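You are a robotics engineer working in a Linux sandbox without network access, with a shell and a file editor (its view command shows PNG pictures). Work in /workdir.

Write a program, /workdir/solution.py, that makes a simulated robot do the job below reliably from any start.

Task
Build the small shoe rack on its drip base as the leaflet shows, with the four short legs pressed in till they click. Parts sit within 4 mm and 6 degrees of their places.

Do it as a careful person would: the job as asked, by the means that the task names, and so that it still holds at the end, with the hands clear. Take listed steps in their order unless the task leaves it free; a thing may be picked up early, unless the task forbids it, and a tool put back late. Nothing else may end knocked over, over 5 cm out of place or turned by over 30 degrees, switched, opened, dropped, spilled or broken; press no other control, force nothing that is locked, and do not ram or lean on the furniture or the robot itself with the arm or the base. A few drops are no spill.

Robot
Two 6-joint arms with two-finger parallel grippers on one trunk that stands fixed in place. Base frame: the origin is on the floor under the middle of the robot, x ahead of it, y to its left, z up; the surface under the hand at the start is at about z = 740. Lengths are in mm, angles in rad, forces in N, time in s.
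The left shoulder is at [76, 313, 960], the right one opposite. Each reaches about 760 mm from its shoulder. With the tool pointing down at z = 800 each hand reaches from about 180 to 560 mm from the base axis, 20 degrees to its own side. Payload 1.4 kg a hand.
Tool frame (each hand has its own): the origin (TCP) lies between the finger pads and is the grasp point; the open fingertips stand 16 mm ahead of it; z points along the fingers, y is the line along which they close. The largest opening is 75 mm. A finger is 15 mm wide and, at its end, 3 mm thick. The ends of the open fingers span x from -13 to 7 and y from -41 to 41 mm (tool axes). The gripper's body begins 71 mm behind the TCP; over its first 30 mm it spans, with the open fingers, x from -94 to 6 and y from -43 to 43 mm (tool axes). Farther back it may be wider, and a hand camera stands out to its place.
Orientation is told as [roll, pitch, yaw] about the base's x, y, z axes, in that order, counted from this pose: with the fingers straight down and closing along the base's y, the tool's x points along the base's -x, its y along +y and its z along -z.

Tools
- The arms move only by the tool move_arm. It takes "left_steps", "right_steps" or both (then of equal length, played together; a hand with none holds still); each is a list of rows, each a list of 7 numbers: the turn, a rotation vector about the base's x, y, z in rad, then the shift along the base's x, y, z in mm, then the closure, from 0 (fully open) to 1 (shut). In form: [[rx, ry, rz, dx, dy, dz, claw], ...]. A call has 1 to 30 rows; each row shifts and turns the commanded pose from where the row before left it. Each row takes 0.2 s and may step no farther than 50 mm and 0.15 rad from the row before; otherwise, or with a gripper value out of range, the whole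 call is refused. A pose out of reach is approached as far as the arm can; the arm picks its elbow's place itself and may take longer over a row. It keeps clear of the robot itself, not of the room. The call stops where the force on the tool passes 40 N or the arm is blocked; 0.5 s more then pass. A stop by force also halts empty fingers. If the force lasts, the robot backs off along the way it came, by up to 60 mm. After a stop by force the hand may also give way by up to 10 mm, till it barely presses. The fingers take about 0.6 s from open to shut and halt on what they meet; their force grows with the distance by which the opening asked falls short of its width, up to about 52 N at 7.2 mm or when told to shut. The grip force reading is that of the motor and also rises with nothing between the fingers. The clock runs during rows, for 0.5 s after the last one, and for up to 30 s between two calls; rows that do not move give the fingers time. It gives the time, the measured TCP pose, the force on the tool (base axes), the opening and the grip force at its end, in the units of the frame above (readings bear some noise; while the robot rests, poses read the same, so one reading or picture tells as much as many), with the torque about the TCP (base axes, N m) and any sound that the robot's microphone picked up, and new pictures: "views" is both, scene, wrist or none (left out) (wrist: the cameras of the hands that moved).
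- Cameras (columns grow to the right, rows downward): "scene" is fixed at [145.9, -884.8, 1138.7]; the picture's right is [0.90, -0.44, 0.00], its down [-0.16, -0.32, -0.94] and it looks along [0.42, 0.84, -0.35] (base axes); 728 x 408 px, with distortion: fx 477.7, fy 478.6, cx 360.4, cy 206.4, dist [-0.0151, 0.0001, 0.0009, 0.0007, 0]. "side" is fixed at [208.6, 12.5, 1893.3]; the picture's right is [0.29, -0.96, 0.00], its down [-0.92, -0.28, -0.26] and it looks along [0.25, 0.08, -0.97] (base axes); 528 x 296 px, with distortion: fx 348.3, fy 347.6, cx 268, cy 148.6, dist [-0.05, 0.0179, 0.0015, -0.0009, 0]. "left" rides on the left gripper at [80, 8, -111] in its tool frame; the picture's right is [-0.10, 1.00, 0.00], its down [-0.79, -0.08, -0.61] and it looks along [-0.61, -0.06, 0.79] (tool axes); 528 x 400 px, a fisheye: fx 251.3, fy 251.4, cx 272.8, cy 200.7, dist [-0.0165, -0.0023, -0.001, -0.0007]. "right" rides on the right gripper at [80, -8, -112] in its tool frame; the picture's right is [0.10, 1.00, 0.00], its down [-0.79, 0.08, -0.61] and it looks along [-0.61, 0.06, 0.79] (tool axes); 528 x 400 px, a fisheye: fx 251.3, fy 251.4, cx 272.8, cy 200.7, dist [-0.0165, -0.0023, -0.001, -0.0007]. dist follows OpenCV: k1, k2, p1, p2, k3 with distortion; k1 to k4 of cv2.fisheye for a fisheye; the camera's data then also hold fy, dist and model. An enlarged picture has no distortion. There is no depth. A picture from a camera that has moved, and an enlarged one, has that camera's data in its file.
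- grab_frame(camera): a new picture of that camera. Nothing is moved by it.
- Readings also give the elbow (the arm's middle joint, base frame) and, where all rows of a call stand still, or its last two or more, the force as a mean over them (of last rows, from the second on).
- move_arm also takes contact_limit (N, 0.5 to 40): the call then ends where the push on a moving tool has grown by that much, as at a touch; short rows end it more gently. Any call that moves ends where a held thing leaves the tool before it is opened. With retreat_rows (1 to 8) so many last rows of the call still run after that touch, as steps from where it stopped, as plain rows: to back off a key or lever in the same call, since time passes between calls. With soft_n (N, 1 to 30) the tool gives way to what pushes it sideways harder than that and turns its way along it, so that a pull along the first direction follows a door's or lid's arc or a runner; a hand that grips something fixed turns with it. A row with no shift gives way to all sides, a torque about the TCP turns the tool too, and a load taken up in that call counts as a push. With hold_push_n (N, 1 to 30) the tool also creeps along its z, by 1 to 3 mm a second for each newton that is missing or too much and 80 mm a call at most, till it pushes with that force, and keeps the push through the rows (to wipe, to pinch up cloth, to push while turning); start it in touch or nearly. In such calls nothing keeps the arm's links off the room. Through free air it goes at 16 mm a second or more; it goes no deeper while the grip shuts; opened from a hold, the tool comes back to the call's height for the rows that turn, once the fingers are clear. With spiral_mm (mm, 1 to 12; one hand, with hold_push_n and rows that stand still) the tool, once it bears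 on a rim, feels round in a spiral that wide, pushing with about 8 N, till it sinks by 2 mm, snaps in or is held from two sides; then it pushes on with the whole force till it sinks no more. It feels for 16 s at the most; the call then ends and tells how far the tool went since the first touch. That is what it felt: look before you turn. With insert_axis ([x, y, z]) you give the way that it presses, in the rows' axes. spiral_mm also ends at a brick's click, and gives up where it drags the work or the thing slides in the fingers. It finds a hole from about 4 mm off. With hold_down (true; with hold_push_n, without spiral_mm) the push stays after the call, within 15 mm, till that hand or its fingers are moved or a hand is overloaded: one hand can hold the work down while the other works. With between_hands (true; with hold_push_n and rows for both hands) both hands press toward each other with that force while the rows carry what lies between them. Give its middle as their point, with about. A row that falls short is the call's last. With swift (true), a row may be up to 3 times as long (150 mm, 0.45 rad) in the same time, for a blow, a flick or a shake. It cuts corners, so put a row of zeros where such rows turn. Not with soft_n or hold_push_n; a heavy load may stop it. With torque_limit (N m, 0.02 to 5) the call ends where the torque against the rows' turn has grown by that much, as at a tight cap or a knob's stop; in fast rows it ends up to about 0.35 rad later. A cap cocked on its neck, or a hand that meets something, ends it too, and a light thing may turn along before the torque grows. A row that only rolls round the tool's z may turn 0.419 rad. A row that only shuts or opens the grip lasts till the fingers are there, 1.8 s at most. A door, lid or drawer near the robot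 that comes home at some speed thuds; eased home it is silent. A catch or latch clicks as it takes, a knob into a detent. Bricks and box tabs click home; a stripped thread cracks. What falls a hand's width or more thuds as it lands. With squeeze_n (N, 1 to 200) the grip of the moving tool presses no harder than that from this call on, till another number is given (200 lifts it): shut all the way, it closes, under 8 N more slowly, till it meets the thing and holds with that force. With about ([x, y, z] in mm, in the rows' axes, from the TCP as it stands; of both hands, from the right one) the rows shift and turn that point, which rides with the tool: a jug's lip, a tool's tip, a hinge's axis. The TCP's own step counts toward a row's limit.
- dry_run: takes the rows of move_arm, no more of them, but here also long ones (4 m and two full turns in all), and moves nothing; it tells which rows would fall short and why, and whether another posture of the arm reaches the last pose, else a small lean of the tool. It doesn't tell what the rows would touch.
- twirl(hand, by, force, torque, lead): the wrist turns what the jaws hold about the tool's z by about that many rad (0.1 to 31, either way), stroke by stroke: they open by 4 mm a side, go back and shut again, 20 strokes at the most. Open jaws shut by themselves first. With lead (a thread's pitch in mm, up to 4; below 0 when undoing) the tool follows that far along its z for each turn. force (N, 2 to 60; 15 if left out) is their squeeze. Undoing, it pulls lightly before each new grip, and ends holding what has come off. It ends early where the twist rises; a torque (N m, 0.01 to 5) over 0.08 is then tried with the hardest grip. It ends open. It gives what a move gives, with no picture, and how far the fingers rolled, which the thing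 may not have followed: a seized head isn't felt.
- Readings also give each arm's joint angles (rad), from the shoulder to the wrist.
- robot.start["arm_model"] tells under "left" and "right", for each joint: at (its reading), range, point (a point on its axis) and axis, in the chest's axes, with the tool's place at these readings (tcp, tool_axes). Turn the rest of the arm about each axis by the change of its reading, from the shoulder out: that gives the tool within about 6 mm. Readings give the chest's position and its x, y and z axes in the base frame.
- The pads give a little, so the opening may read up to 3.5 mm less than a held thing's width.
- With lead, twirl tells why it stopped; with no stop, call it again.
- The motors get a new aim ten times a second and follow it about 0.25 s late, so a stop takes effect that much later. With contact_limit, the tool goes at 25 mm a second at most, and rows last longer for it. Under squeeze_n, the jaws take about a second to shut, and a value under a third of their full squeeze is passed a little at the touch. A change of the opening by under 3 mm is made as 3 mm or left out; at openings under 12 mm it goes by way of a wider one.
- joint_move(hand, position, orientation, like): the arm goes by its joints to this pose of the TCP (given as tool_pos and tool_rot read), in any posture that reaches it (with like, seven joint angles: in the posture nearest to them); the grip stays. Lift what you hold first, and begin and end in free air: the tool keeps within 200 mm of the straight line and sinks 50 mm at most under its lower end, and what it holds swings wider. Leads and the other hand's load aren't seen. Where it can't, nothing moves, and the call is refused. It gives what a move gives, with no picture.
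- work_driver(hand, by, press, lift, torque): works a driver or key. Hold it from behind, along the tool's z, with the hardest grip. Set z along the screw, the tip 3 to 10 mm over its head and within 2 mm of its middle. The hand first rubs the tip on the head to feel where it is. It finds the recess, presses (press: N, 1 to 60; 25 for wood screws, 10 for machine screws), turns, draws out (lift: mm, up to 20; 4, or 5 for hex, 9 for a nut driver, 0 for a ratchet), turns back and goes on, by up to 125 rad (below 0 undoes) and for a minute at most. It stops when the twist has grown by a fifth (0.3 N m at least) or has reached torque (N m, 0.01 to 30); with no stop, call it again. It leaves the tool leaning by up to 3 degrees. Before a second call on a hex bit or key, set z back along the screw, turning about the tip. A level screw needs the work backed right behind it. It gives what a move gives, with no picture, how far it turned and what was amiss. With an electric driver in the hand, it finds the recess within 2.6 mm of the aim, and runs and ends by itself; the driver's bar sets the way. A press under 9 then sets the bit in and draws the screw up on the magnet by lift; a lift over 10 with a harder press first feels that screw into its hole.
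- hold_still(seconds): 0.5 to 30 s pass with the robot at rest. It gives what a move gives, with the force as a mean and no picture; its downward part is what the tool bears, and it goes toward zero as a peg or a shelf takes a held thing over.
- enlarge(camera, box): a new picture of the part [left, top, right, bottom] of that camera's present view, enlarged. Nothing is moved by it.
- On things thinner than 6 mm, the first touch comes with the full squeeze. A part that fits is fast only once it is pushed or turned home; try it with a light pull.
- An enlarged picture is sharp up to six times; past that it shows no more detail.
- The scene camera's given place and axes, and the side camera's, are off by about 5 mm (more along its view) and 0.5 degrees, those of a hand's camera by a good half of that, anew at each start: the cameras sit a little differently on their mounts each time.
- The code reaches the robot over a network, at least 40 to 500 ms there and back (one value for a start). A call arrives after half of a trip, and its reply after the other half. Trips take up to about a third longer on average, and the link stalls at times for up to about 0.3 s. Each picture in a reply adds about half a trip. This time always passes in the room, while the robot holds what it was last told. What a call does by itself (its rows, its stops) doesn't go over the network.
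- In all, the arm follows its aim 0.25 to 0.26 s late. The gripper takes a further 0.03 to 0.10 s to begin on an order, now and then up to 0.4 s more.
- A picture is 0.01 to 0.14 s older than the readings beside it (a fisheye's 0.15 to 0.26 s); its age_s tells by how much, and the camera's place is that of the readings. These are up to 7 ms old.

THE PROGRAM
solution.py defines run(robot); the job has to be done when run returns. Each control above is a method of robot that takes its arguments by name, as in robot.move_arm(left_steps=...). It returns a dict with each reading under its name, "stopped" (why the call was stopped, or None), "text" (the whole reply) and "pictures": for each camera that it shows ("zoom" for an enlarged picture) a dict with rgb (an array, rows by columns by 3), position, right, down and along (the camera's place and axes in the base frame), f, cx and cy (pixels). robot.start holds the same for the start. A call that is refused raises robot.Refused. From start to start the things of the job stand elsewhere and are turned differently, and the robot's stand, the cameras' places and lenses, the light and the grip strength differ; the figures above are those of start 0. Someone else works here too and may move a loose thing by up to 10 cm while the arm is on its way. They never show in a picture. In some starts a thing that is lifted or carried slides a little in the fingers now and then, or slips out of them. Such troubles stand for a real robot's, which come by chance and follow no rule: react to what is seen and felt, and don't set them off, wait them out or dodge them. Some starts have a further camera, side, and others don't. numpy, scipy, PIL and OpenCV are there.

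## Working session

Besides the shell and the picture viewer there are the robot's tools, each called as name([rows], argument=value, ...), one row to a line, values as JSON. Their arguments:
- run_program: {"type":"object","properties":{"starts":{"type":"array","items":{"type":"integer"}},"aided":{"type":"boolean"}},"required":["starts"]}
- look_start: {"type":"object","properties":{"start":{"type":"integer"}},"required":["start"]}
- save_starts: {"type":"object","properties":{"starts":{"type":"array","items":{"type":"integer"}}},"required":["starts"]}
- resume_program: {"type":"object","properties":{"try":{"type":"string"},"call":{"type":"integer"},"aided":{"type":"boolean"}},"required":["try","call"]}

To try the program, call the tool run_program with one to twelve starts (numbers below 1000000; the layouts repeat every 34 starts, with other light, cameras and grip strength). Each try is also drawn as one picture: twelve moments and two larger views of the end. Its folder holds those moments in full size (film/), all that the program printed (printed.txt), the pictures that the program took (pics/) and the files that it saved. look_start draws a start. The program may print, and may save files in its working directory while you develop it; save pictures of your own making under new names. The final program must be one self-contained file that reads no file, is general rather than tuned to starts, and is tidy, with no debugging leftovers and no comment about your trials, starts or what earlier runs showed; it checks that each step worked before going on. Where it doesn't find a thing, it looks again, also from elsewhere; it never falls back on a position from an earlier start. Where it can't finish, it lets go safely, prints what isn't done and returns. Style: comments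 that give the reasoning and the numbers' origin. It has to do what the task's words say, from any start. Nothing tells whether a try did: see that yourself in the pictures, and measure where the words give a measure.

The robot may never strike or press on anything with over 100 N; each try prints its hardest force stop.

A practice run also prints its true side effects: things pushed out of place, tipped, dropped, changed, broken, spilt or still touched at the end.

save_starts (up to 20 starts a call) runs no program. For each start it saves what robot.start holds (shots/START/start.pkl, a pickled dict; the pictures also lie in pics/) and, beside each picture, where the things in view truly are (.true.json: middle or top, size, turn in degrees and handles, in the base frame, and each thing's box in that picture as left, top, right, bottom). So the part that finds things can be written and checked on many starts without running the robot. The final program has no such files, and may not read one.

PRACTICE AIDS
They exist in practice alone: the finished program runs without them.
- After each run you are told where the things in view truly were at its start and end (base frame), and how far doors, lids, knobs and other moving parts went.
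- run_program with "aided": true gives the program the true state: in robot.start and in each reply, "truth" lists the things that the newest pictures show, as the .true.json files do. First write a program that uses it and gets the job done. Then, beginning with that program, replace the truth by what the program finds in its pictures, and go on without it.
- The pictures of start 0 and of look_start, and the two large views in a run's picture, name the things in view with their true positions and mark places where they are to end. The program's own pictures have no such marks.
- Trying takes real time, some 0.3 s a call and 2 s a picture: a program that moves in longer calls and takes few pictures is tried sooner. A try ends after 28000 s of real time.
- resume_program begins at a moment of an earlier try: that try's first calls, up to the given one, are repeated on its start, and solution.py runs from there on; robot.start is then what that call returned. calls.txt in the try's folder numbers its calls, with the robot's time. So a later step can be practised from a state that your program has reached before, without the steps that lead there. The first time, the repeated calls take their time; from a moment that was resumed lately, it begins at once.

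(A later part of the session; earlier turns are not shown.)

```bash
cd /workdir && head -c 29000 src/g_job.py
```

```text
# ------------------------------------------------------------------------------------------------
# The job.
# ------------------------------------------------------------------------------------------------
BASE_SEAT, BAR_DEPTH = 8.0, 20.0
RISE = {"leg": LEG - BAR_DEPTH, "post": POST - BAR_DEPTH, "bar": POCKET_FLOOR}  # to the seat of the next part
HANDOVER, DETOUR = 3.0, 15.0  # costs, beside those of postures and gaps: of a handover, and of a further change of grip
IN_PADS = spread(2, 0.3, 2, 0.4, 2, 0.4), spread(5, 0.3, 5, 0.4, 2, 0.4)  # a held part can shift and turn only along the pads
NUDGED = spread(2, 2, 0, 0, 0, 1)         # a thing on the table that is about to be picked from
DEPTH = {"leg": BOSS_TOP - BASE_SEAT, "post": BAR_DEPTH, "handle": BAR_DEPTH, "bar": BAR_DEPTH, "rod": 12.0}
TIPS = {"leg": [[0, 0, 0]], "post": [[0, 0, 0]], "rod": [[0, -SOCKET_X, 0], [0, SOCKET_X, 0]],
        "bar": [[0, -SOCKET_Y, 0], [0, SOCKET_Y, 0]], "handle": [[0, -SOCKET_Y, 0], [0, SOCKET_Y, 0]]}
PLAY = {"leg": spread(0.2, 0.2, 0.5, 0.7, 0.7, 0), "post": spread(0.6, 0.6, 0.5, 1.5, 1.5, 0),
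        "bar": spread(1.5, 1.5, 0.7, 0.7, 1.5, 0.7), "rod": spread(1, 2, 0.7, 0.3, 0, 0.3),
        "handle": spread(1.5, 1.5, 0.7, 0.7, 2, 0.7)}
# A rod has only 2 mm of play at each end. So it comes down with one end low and 5 mm short of its wall,
# slides up to that wall, and only then is its other end lowered.
SLANT = pose(rot_x(-3 * DEG))
WAY_IN = {kind: [shift(0, 0, depth + 8), shift(0, 0, depth - 9)] for kind, depth in DEPTH.items()}
WAY_IN["rod"] = [shift(0, -5, 28) @ SLANT, shift(0, -5, 12) @ SLANT, shift(0, 2.5, 12) @ SLANT, shift(0, 2, 4)]


class Slot:
    """A place in the rack. It follows the parts that carry it, as they were last seen."""

    def __init__(self, kind, base, x, y, under=()):
        self.kind, self.base, self.x, self.y, self.under, self.part = kind, base, x, y, under, None
        self.z = under[0].z + RISE[under[0].kind] + ROD_R * (kind == "rod") if under else TABLE + BASE_SEAT

    @property
    def carriers(self):
        return [slot.part for slot in self.under]

    def pose(self):
        base, under = self.base.pose, [slot.part.pose if slot.part else slot.pose() for slot in self.under]
        if self.kind == "leg":
            return base @ shift(self.x, self.y, BASE_SEAT)
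        if self.kind in ("post", "handle"):
            y = self.y * np.sign(under[0][:3, 1] @ base[:3, 1])
            return pose(rot_z(yaw_of(under[0])), [*apply(under[0], [0, y, RISE["bar"]])[:2], self.z])
        if self.kind == "bar":  # its pockets face the middle
            ends = np.array([apply(T, [0, 0, RISE[self.under[0].kind] + BAR_DEPTH]) for T in under])
            along = -np.sign(self.x) * base[:3, 1]
        else:
            ends = np.array([apply(T, [0, self.y * np.sign(T[:3, 1] @ base[:3, 1]), POCKET_FLOOR + ROD_R]) for T in under])
            along = base[:3, 0]
        along = (ends[1] - ends[0]) * np.sign((ends[1] - ends[0]) @ along)
        return pose(rot_z(np.arctan2(-along[0], along[1])), [*ends.mean(0)[:2], self.z])


def rack_slots(base):
    """All places, as the leaflet's steps 2 to 8."""
    ends, sides = (-SOCKET_X, SOCKET_X), (-SOCKET_Y, SOCKET_Y)
    pegs = [Slot("leg", base, x, y) for x in ends for y in sides]
    steps = [pegs]
    for tier in range(2):
        bars = [Slot("bar", base, x, 0, [peg for peg in pegs if peg.x == x]) for x in ends]
        rods = [Slot("rod", base, 0, y, bars) for y in (-POCKET_PITCH, 0, POCKET_PITCH)]
        pegs = [Slot("post", base, bar.x, y, [bar]) for bar in bars for y in sides]
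        steps += [bars, rods, [Slot("handle", base, bar.x, 0, [bar]) for bar in bars] if tier else pegs]
    return steps


class Job(Table):
    def __init__(self, robot):
        super().__init__(robot)
        self.steps = []                            # the slots
        self.tried, self.past = [], [np.zeros(3)]  # the picks and the lookouts that were tried for the present one

    def stand_off(self, arm, T):
        """The nearest pose above or behind T that is well clear of all things, with a free line to T.
        The less the arm is known there, the more room it keeps."""
        other, results = self.other(arm), []
        room = min(10 + 2.5 * norm(arm.calibration.doubt(arm.calibration.joints(T))[:3]), FAR)
        for direction in (EZ, -T[:3, 2], unit(EZ - T[:3, 2]), unit(-T[:3, 2] * [1, 1, 0] + 0.2 * EZ)):
            line = np.array([shift(*(d * direction)) @ T for d in range(0, 121, 8)])
            q = arm.calibration.joints(line)
            gaps = clearance(arm.balls(q, loaded=False), self.obstacles(), other.balls(other.q[None])[0])
            cost = posture_cost(q)
            for k in range(3, len(line)):
                results.append((cost[k] - min(gaps[1:k].min(), 6) - min(gaps[k], room) / 2 + 0.1 * k, len(results), line[k]))
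        return min(results)[2]

    # -- picking ---------------------------------------------------------------------------------
    def close_on(self, arm, part, twin, grip):
        """Brings the hand to the pose part.pose @ twin @ grip, and shuts it."""
        kind, other, root = part.kind, self.other(arm), part.chain()[-1]

        def goal():
            return part.pose @ twin @ grip

        def gate():
            return goal() @ shift(0, 0, -45) if other.held is part else self.stand_off(arm, goal())

        self.go(arm, gate(), opening=WIDTH[kind] + 2 * MARGIN)
        for _ in range(3):  # a look that corrects much has started far off, and is checked by another
            before = inv(arm.pose) @ goal()
            if other.held is part:
                shares = self.look([arm], [other.hand])
            else:
                root.sigma = np.maximum(root.sigma, NUDGED * (root is not self.base))
                shares = self.look([arm], list(dict.fromkeys([root, part])), lambda: [part.corners()] * (kind == "bar"))
            if shares.get(part, 0) < GONE - 0.05:
                raise Missing(part)
            change, T = norm((inv(arm.pose) @ goal() - before)[:3, 3]), gate()
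            arm.line(T, step=6)
            arm.settle(T, within=1.5, tries=2)
            if change < 7:
                break
        arm.enter(goal())
        arm.settle(goal(), within=1.2, tries=2)
        if kind != "base" and part.shape.distance(grip[None, :3, 3])[0] > 5:  # the fingertips go down to the table
            arm.line(goal() @ shift(0, 0, 6), step=2, learn=0)
        arm.set_opening(0)
        if abs(arm.width - WIDTH[kind] + 1.5) > 3.5:
            arm.set_opening(WIDTH[kind] + 2 * MARGIN)
            raise Trouble(f"the fingers missed the {kind}")

    def grasp(self, arm, part, twin, grip):
        self.close_on(arm, part, twin, grip)
        slip = untwist(inv(arm.pose) @ part.pose @ twin @ grip) * [1, 0, 1, 0, 1, 0]
        arm.grip.put(arm.hand, twist(slip), IN_PADS[part.kind == "rod"])
        part.put(arm.grip, inv(grip), np.zeros(6))
        arm.held, self.other(arm).held = part, None

    def let_go(self, arm, parent, place, sigma):
        """Opens the fingers on a part that is supported at `place`, and takes the hand away."""
        part = arm.held
        arm.relax()
        arm.held = None
        part.put(parent, place if parent is None else inv(parent.pose) @ place, sigma)
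        self.withdraw(arm, part)

    def withdraw(self, arm, part):
        arm.set_opening(WIDTH[part.kind] + 2 * MARGIN)
        arm.line(self.stand_off(arm, arm.pose), step=6)

    def pick(self, arm, part, k):
        """Lifts a part by its grip number k, unless the hand has it already."""
        if arm.held is not part:
            grip = GRIPS[part.kind][0][k]
            twin = inv(part.pose) @ reach_table(arm, part.kind, part.pose, grip[None], self.obstacles(), True)[1][0]
            self.tried.append((arm, part, grip))
            self.park(self.other(arm))
            self.grasp(arm, part, twin, grip)
            arm.line(raised(arm.pose, LIFT[part.kind]), step=5)
            self.tried.pop()

    def hand_over(self, giver, meeting, twin, grip):
        part, taker = giver.held, self.other(giver)
        self.go(giver, meeting)
        self.grasp(taker, part, twin, grip)
        giver.set_opening(WIDTH[part.kind] + 2 * MARGIN)
        giver.line(giver.pose @ shift(0, 0, -45))
        self.park(giver)

    # -- placing ---------------------------------------------------------------------------------
    def watch(self, arm, points, past):
        """A camera can't tell distance well, so the other arm comes to look at the points from across
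        this one's line of sight. Returns the arms that look."""
        watcher, eye = self.other(arm), arm.eye.pose
        blind, urgent = unit((points - eye[:3, 3]) * [1, 1, 0]), 1.5 - 0.5 * in_sight(apply(inv(eye), points), 0.9)

        def worth(eyes):
            rays = points - eyes[:, None]
            across, steep = abs(np.cross(unit(rays * [1, 1, 0]), blind)[..., 2]), -unit(rays)[..., 2]
            return (urgent * (0.2 + across) * np.clip(steep / 0.35, 0, 1) * np.clip((0.95 - steep) / 0.25, 0.3, 1)
                    / np.maximum(norm(rays), 200) * np.clip(cdist(eyes, past).min(1, keepdims=True) / 80, 0.1, 1))

        for _ in range(3):
            total, T = self.lookout(watcher, points, worth, 0.7)
            past.append((T @ watcher.eye.rel)[:3, 3])
            if total > 0 and self.route(watcher, T, 0) is not None:
                self.go(watcher, T, opening=0)
                return [arm, watcher]
        return [arm]

    def insert(self, arm, slot, twin):
        """Brings the held part into its slot, such that it has the pose slot.pose() @ twin there."""
        part, kind, past = arm.held, slot.kind, [np.zeros(3)]
        tips, way_in = np.array(TIPS[kind], float), WAY_IN[kind]

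        def tool(place):
            return slot.pose() @ place @ twin @ inv(arm.grip.rel @ part.rel)

        def offsets():
            return apply(inv(slot.pose()) @ part.pose @ inv(twin), tips) - tips

        def ends():
            return [apply(slot.pose(), tip + [[0, 0, DEPTH[kind] - 12], [0, 0, DEPTH[kind] + 22]]) for tip in tips]

        self.go(arm, tool(raised(way_in[0], 6)))
        for _ in range(4):
            arm.shake(tool(raised(way_in[0], 6)))
            lookers = self.watch(arm, apply(slot.pose(), tips + [0, 0, DEPTH[kind] + 5]), past)
            for _ in range(3):  # a look that corrects much has started far off, and is checked by another
                before = offsets()
                self.check_hold(arm, self.look(lookers, slot.carriers, ends), slot)
                change = norm((offsets() - before)[:, :2]).max()
                self.note_look(kind, before, offsets())
                arm.line(tool(way_in[0]), step=4)
                arm.settle(tool(way_in[0]), apply(arm.grip.rel @ part.rel @ inv(twin), tips))
                if change < 3:
                    break
            arm.clicked = False
            for place in way_in[1:]:
                arm.line(tool(place), step=2, learn=0)
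            if offsets()[:, 2].max() < DEPTH[kind] - 4:
                arm.line(tool(shift(0, 0, -2)), step=3, learn=0)
            for push in (3,) if kind == "rod" else (3, 5, 7):  # wriggling lets the chamfers lead the hand
                height = offsets()[:, 2].mean()
                arm.shake(tool(shift(0, 0, max(height - 3, 0))), (0, 0, -push), learn=0, size=0.7 if kind == "rod" else 1)
                if offsets()[:, 2].mean() < 1 and height < 3.5:
                    break
            if kind == "leg" and offsets()[0, 2] < 10:
                self.press(arm)
            elif offsets()[:, 2].mean() > 2:
                self.look(lookers, slot.carriers, ends)
            self.note_look('in', offsets(), offsets())
            if arm.clicked if kind == "leg" else offsets()[:, 2].max() < 7:
                break
            arm.relax()
            arm.line(raised(arm.pose, way_in[0][2, 3] + 6 - offsets()[:, 2].mean()), step=4)
        else:
            raise Trouble(f"the {kind} doesn't go in")
        slot.part = part
        self.let_go(arm, self.base, slot.pose(), PLAY[kind])
        if kind != "leg":
            self.verify([slot], lookers, ends)

    def press(self, arm):
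        """Pushes a leg home. It clicks at 7 to 15 N; from about 25 N on the arm counts as blocked."""
        for push in (10, 14, 18, 21, 24):
            if not arm.clicked:
                try:
                    arm.line(arm.pose, force=(0, 0, -push), learn=0, rest=3)
                except Trouble:
                    return

    def check_hold(self, arm, shares, slot):
        if shares.get(arm.held, 1) < GONE - 0.1:
            raise Trouble(f"the {slot.kind} doesn't show in the fingers")
        for body in slot.carriers or [self.base]:
            if shares.get(body, 1) < GONE - 0.1:
                raise Missing(body)

    def verify(self, slots, arms, close=None):
        """Looks whether the parts sit in these slots. One that doesn't is taken as loose again."""
        for slot in slots:
            slot.part.sigma = PLAY[slot.kind] + spread(0, 0, 2, 0.7 * (len(TIPS[slot.kind]) > 1), 0, 0)
        shares = self.look(arms, list(dict.fromkeys(b for slot in slots for b in slot.carriers + [slot.part])), close)
        for slot in slots:
            part, tips = slot.part, np.array(TIPS[slot.kind], float)
            off = apply(inv(slot.pose()) @ part.pose, tips) - tips
            part.sigma = PLAY[slot.kind]
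            self.note_look('PLACED ' + slot.kind + f' {shares.get(part, -1):.2f}', off, off)
            if shares.get(part, 1) < GONE - 0.05 or off[:, 2].max() > 3.5:
                slot.part, part.home = None, part.rel
                raise Trouble(f"the {slot.kind} doesn't sit in its place")

    def note_look(self, *a):
        pass

    # -- choosing --------------------------------------------------------------------------------
    def pick_costs(self, parts):
        """For each arm and part, what each grip costs. A part in a hand is the only choice, as it is held.
        A pick that went wrong makes that part dearer, and more so the like grips of the same hand."""
        costs = {}
        for arm in self.arms:
            if arm.held:
                same = abs(GRIPS[arm.held.kind][0] - inv(arm.held.rel)).max((1, 2)) < 1e-3
                return {(arm, arm.held): np.where(same, 0, np.inf)}
        for arm, part in itertools.product(self.arms, parts):
            grips = GRIPS[part.kind][0]
            costs[arm, part] = reach_table(arm, part.kind, part.pose, grips, self.obstacles(), True)[0] + sum(
                1.5 + 3 * (a is arm) * (grips[:, :3, 2] @ grip[:3, 2] > 0.96) for a, p, grip in self.tried if p is part)
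        return costs

    def handovers(self, here, there):
        """Plans in which one hand picks a part and the other takes it over."""
        firsts, plans = {}, []
        picks = [(c + more, arm, k, part) for (arm, part), cost in here.items()
                 for k, (c, more) in enumerate(zip(cost, GRIPS[part.kind][1] + crowding(part.kind))) if c < np.inf]
        for _, arm, k, part in sorted(picks, key=lambda pick: pick[0]):
            firsts.setdefault((arm, k), part)
        for (arm, k), part in list(firsts.items())[:8]:
            (grips, liking), taker = GRIPS[part.kind], self.other(arm)
            cost, *handover = plan_handover(arm, taker, part.kind, grips[k], np.minimum(there[taker], 2 * liking + DETOUR),
                                            self.obstacles())
            plans.append((here[arm, part][k] + liking[k] + HANDOVER + cost, arm, part, k, handover))
        return plans

    def astray(self):
        """Parts that have fallen or sit badly. They are in the way of any other, and are taken first."""
        used = [slot.part for step in self.steps for slot in step]
        return [b for b in self.things if b.parent is self.base and b not in used]

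    def fill(self, slot):
        """Brings a part into the slot in the easiest way, or else takes one step toward that."""
        kind, (grips, liking) = slot.kind, GRIPS[slot.kind]
        astray = [b for b in self.astray() if b.kind == kind]
        here = self.pick_costs(astray or [b for b in self.things if b.kind == kind and b.parent is not self.base])
        if not here:
            raise DeadEnd(f"no {kind} is left")
        if slot in self.steps[1]:  # bars near the base go first: they are hard to get at once the rack is tall
            gap = {bar: self.base.shape.distance(apply(inv(self.base.pose), bar.corners())).min() for _, bar in here}
            here = {(arm, bar): cost + 2.5 * ramp(gap[bar], 20, 70) for (arm, bar), cost in here.items()}
        there = {arm: reach_table(arm, kind, slot.pose(), grips, self.obstacles(*astray))[0] + liking for arm in self.arms}
        plans = [(cost[k] + there[arm][k], arm, part, k, None) for (arm, part), cost in here.items()
                 for k in [np.argmin(cost + there[arm])]]
        direct = min(plan[0] for plan in plans)
        if kind == "bar" and direct > 9 and self.restage(here, there, direct - 2):
            return
        if direct > (9 if kind == "bar" else 6):
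            plans += self.handovers(here, there)
        cost, arm, part, k, handover = min(plans, key=lambda plan: plan[0])
        self.note(kind, cost, arm.side, grips[k], tuple(handover) if handover else None)
        if cost == np.inf:
            if kind == "bar" or not self.restage(here, there):
                raise Trouble(f"no hand can bring a {kind} to its place")
            return
        self.pick(arm, part, k)
        if handover:
            self.hand_over(arm, *handover)
        else:
            place = reach_table(arm, kind, slot.pose(), grips[k, None], self.obstacles())[1][0]
            self.insert(arm, slot, inv(slot.pose()) @ place)

    def note(self, *a):
        pass

    # -- making room -----------------------------------------------------------------------------
    def free_spots(self, part, bodies):
        """Places on the table, well clear of the bodies, where a part may be stood."""
        front = front_of(self.obstacles()) + 8
        spots = np.array([raised(on_table(x, y, yaw * DEG), -part.shape.low[2]) for x in np.arange(front, 620, 25)
                          for y in range(-425, 426, 25) for yaw in range(0, 360, 15)])
        spots = spots[placed(spots, part.shape.balls)[:, :, 0].min(1) >= front]
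        return spots[side_gap(spots, part.shape.balls[::2], [b for b in bodies if b.parent is None]) > 18]

    def restage(self, here, there=None, limit=np.inf, keep_clear=()):
        """Stands one of the parts in `here` somewhere else on the table, such that taking it from there to a
        place whose grips cost `there` costs less than the limit. Tells whether that could be done."""
        results = []
        for part in {part for _, part in here}:
            kind, (grips, liking) = part.kind, GRIPS[part.kind]
            bodies = self.obstacles(part) + list(keep_clear)
            spots = self.free_spots(part, bodies)
            before = {arm: cost + liking for (arm, p), cost in here.items() if p is part}
            after = there or {arm: liking for arm in self.arms}

            def rough(costs):
                return np.min([(posture_cost(inverse(spots[:, None] @ grips[best], arm.side)) + cost[best]).min(1)
                               for arm, cost in costs.items() for best in [np.argsort(cost)[:24:2]]], 0)

            total = rough(before) + rough(after)
            for spot in spots[[k for k in np.argsort(total)[:240:12] if total[k] < np.inf]]:
                at = {arm: reach_table(arm, kind, spot, grips, bodies) for arm in self.arms}
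                onward = min((at[arm][0] + after[arm]).min() for arm in self.arms)
                results += [(cost[k] + at[arm][0][k] + onward, arm, part, k, spot, at[arm][1][k]) for arm, cost in before.items()
                            for k in [np.argmin(cost + at[arm][0])] if onward < limit]
        cost, arm, part, k, spot, place = min(results, key=lambda r: r[0], default=(np.inf,) * 6)
        if cost < np.inf:
            self.note("restage " + part.kind, cost, arm.side, GRIPS[part.kind][0][k], spot)
            self.pick(arm, part, k)
            self.stand(arm, spot, inv(spot) @ place)
        return cost < np.inf

    def stand(self, arm, spot, twin):
        part = arm.held

        def tool(height):
            return raised(spot, height) @ twin @ inv(arm.grip.rel @ part.rel)

        self.go(arm, tool(36))
        self.look([arm])
        arm.line(tool(8), step=5)
        arm.settle(tool(8), within=2)
        arm.line(tool(-3), step=2.5, learn=0)
        now = part.pose @ inv(twin)
        self.let_go(arm, None, pose(rot_z(yaw_of(now)), [*now[:2, 3], spot[2, 3]]), NUDGED)
        self.look([arm], [part])

    def within_reach(self, T, limit):
        """Whether each slot could be reached at a cost under the limit, were the base at T."""
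        base = Body("base", SHAPES["base"], rel=T)
        slots = sorted(sum(rack_slots(base), []), key=lambda s: (s.kind != "bar", -s.pose()[0, 3]))
        return all(any((reach_table(arm, s.kind, s.pose(), GRIPS[s.kind][0], bodies)[0] + GRIPS[s.kind][1]).min() < limit
                       for arm in self.arms) for bodies in (None, [base]) for s in slots)

    def plan_drag(self, path, bodies):
        """The cost, arm and grip for sliding the base through these poses."""
        (grips, liking), plans = GRIPS["base"], [(np.inf, None, None)]
        for arm in self.arms:
            q = np.array([arm.calibration.joints(T @ grips, 2) for T in path])
            cost = posture_cost(q).mean(0) + liking
            for k in np.argsort(cost)[:20]:
                balls = arm.balls(q[:, k], WIDTH["base"] + 2 * MARGIN)
                gap = min(clearance(balls, bodies).min() - 4, clearance(balls[:1], [self.base])[0])
                plans.append((cost[k] + gap_cost(gap), arm, grips[k]))
        return min(plans, key=lambda p: p[0])

    def drag(self, arm, grip, path):
        """Slides the base along the path by a boss. The round boss turns a little between the pads, so the
        hand looks after each stretch, and goes on only while it has room for the rest."""
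        base = self.base
        self.park(self.other(arm))
        self.close_on(arm, base, np.eye(4), grip)
        try:
            for T in [*path[1:], path[-1], path[-1]]:  # the base lags, and catches up at the end
                grip = inv(base.pose) @ arm.pose
                q = arm.calibration.joints(T[None] @ grip)
                if posture_cost(q)[0] > 10 or clearance(arm.balls(q), self.obstacles(base))[0] < 3:
                    break
                arm.line(T @ grip, step=4)
                now = arm.pose @ inv(grip)
                base.put(None, on_table(*now[:2, 3], yaw_of(now)), NEW)
                arm.view = self.picture(arm)
                locate([arm.view], [base], [base])
                if self.fit([arm], [arm], [arm.view], []).get(base, 0) < GONE:
                    raise Missing(base)
                self.note_look('drag', way(T, base.pose)[None] * [1, 1, 1, 57, 57, 57], 0 * T[:1, :1])
        finally:
            arm.relax()
            self.withdraw(arm, base)

    def bring_near(self):
        """Slides the empty base, as little as will do, to where all its slots are within easy reach.
        A bar that is in the way is stood aside instead; the next call then goes on."""
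        base, shares = self.base, np.linspace(0, 1, 9)
        moves = np.array([[x, y, 0, 0, 0, yaw * DEG] for x in range(-200, 1, 20) for y in range(-100, 101, 25)
                          for yaw in range(-90, 91, 10)])
        paths = moved(np.tile(base.pose, (len(moves) * 9, 1, 1)), (moves[:, None] * shares[:, None]).reshape(-1, 6))
        rim, blocked = base.shape.edges[::7, :4] * [1, 1, 1, 0], {}
        for body in self.obstacles(base):
            if body.parent is None:  # the fingers need 18 mm between the base and a bar
                gaps = side_gap(paths, rim, [body]).reshape(-1, 9)
                blocked[body] = (gaps < np.minimum(gaps[:, :1] - 2 + 20 * shares, 18)).any(1)
        effort = norm(moves[:, :2]) + 180 * abs(moves[:, 5]) + sum(
            np.where(rows, 150 if body.kind == "bar" else np.inf, 0) for body, rows in blocked.items())
        for k in np.argsort(effort)[:np.isfinite(effort).sum()]:
            path, bars = paths[9 * k:9 * k + 9], [body for body, rows in blocked.items() if rows[k]]
            if not self.within_reach(path[-1], 0.7):
                continue
            cost, arm, grip = self.plan_drag(path, self.obstacles(base, *bars))
            if cost < 5 and not bars:
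                self.note("drag", cost, arm.side, grip, path[-1])
                self.drag(arm, grip, path)
                return True
            room = [Body("", base.shape, rel=T) for T in path] + [Body("", SHAPES["rack"], rel=path[-1])]
            if cost < 5 and self.restage(self.pick_costs(bars), keep_clear=room):
                return True
        return False

    # -- the whole -------------------------------------------------------------------------------
    def is_stuck(self, arm):
        """Whether the held part is still in or on another thing."""
        return arm.held and clearance(placed(arm.held.pose[None], arm.held.shape.balls), self.obstacles())[0] < -2

    def back_off(self):
        """Takes away any push, and brings both hands into free air."""
        for arm in self.arms:
            arm.relax()
            if clearance(arm.balls(arm.q[None]), self.obstacles())[0] < 6:
                arm.line(raised(arm.pose, 30) if arm.held else self.stand_off(arm, arm.pose), step=5)
            if self.is_stuck(arm):
                raise Trouble(f"the {arm.held.kind} doesn't come free")

    def recover(self, trouble):
        """A thing that didn't show is looked at from elsewhere, and is sought if it doesn't show from there."""
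        if isinstance(trouble, Dropped):
            self.forget(trouble.body)
        self.back_off()
        if isinstance(trouble, Missing) and trouble.body in self.obstacles():
            body = trouble.body
            views = self.overview(body.corners(), np.ones(8), self.past)
            for thing in [body.chain()[-1]] + [body] * (body.parent is not self.base or body in self.astray()):
                hit, total = tally(views, outlined(self.family(thing)))
                if hit < (GONE + 0.05) * total or (thing is body and total < 6 and len(self.past) > 2):
                    self.forget(thing)
                    break
        self.find_lost()

    def empty_slots(self):
        """In the leaflet's order; within a step, the far ones first, so that none is reached for over another."""
        return [slot for step in self.steps for slot in sorted(step, key=lambda s: -s.pose()[0, 3]) if slot.part is None]

    def next_step(self):
        slot, loose = self.empty_slots()[0], [arm.held for arm in self.arms if arm.held] or self.astray()
        if loose and loose[0].kind != slot.kind:  # it was only being moved out of the way
            if not self.restage(self.pick_costs(loose[:1])):
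                self.change_grip(loose[0])
        elif loose or any(s.part for s in self.steps[0]) or self.within_reach(self.base.pose, 2.5) or not self.bring_near():
            self.fill(slot)

    def change_grip(self, part):
        """Passes a part from hand to hand, so that it is held as it can be stood on the table."""
        plans = self.handovers(self.pick_costs([part]), {arm: GRIPS[part.kind][1] for arm in self.arms})
        cost, arm, part, k, handover = min(plans, key=lambda plan: plan[0], default=(np.inf,) * 5)
        if cost == np.inf:
            raise Trouble("a part lies where no hand can take it")
        self.pick(arm, part, k)
        self.hand_over(arm, *handover)

    def build(self):
        """Goes on till all slots are filled. After a step that went wrong it recovers and tries anew."""
        self.steps, trouble = self.steps or rack_slots(self.base), None
        while self.empty_slots():
            left, self.tried, self.past = len(self.empty_slots()), [], [np.zeros(3)]
            for _ in range(20):
                try:
                    if trouble:
                        self.recover(trouble)
                    trouble = None
                    self.next_step()
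                except DeadEnd:
                    raise
                except Trouble as new:
                    print(f"Trying anew: {new}.")
                    trouble = new
                if len(self.empty_slots()) < left:
                    break
            else:
                raise DeadEnd(str(trouble or "the next part can't be brought to its place"))

    def inspect(self):
        """Looks over the whole rack from three sides. Returns the slots whose parts don't show in their places."""
        slots, past = sum(self.steps, []), [np.
```

```bash
cd /workdir && tail -c +29001 src/g_job.py; cat dev/drops.py dev/stub_job.py dev/inject.py
```

```text
zeros(3)]
        points = np.concatenate([slot.part.corners() for slot in slots])
        views = [view for _ in range(3) for view in self.overview(points, np.ones(len(points)), past)]
        found = agreement(samples(views, [slot.part for slot in slots]))
        self.note_inspect(found)
        return [slot for slot in slots for hit, total in [found[slot.part]]
                if total > 12 and hit < GONE * total and not self.shows(slot.part)]

    def shows(self, part):
        """Whether a part fits two close looks from different places."""
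        past = [np.zeros(3)]
        views = [view for _ in range(2) for view in self.overview(part.corners(), np.ones(8), past, True)]
        locate(views, [part], [part], tries=2)
        hit, total = tally(views, [part])
        self.note_find(part, 'shows', hit, total, 0)
        return hit >= (GONE - 0.05) * total

    def note_inspect(self, *a):
        pass

    def finish(self):
        """Sets down what the hands still hold, and takes them out of the way."""
        for arm in self.arms:
            for _ in range(3):
                try:
                    if self.is_stuck(arm):  # what it is stuck on carries it
                        self.let_go(arm, None, arm.held.pose, np.zeros(6))
                    self.back_off()
                    if arm.held and not self.restage(self.pick_costs([])):
                        self.stand(arm, raised(arm.held.pose, TABLE - arm.held.corners()[:, 2].min()), np.eye(4))
                    self.park(arm)
                    break
                except Trouble as trouble:
                    print(f"While leaving: {trouble}.")

    def work(self):
        self.build()
        wrong = self.inspect()
        if wrong and all(slot in self.steps[-1] + self.steps[-2] for slot in wrong):  # nothing rests on these
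            for slot in wrong:
                self.forget(slot.part)
                slot.part = None
            self.find_lost()
            self.build()
            wrong = self.inspect()
        if wrong:
            print(f"These parts don't seem to sit right: {', '.join(slot.kind for slot in wrong)}.")


def run(robot):
    job = Job(robot)
    try:
        job.survey()
        job.work()
    except Trouble as trouble:
        left = [slot.kind for slot in job.empty_slots()] if job.steps else ["all parts"]
        print(f"The work has stopped: {trouble}. Still to be placed: {', '.join(left) or 'nothing'}.")
    job.finish()
"""Practice only: lets parts fall on purpose, to exercise the recovery."""
from hooks import *
def install(job,chance,plan=None):
    rng=np.random.default_rng(start_number());D=dict(at=None,n=0,last=None)
    pick=Job.pick
    def mypick(self,arm,part,k):
        new=arm.held is not part;pick(self,arm,part,k)
        if new:
            D['n']+=1
            if part is not D['last'] and (D['n'] in plan if plan else rng.random()<chance.get(part.kind,0)): D.update(at=S['t']+rng.uniform(1.5,6),arm=arm,last=part)
    Job.pick=mypick
    spy=job.robot;raw=Spy.__getattr__(spy,'move_arm')
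    def move_arm(**kw):
        (key,rows),=kw.items()
        if D['at'] is not None and D['arm'].held is None: D['at']=None
        if D['at'] is None or not key.startswith(D['arm'].side) or S['t']+0.2*len(rows)<D['at']: return raw(**kw)
        k=int(np.clip((D['at']-S['t'])/0.2,1,len(rows)));D['at']=None;w=WIDTH[D['arm'].held.kind]+8
        r=raw(**{key:rows[:k]+[[0]*6+[1-w/75.5]]*3+[[0]*6+[1]]*3})
        print(f"   [{S['calls']}] !! INJECTED DROP of {D['arm'].held.kind} at",r[D['arm'].side+'_tool_pos'],r[D['arm'].side+'_grip_width'],flush=True)
        return {**r,'stopped':'injected'}
    spy.move_arm=move_arm
import sys;sys.path.insert(0,'/workdir/dev')
from hooks import *
def run(robot):
    job=None
    try:
        job=restore(robot)
        if job is None:
            job=Job(Spy(robot));job.survey();compare(job)
        exec(open('/workdir/dev/inject.py').read(),globals(),dict(job=job))
        job.work();msg='DONE'
    except Exception as e: traceback.print_exc(file=sys.stdout);msg=repr(e)
    try: job.finish()
    except Exception as e: traceback.print_exc(file=sys.stdout);msg+=' FINISH '+repr(e)
    print(' '*2600+msg)
import drops
drops.install(job,dict(leg=.3,bar=.3,rod=.2,post=.25,handle=.4))
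```

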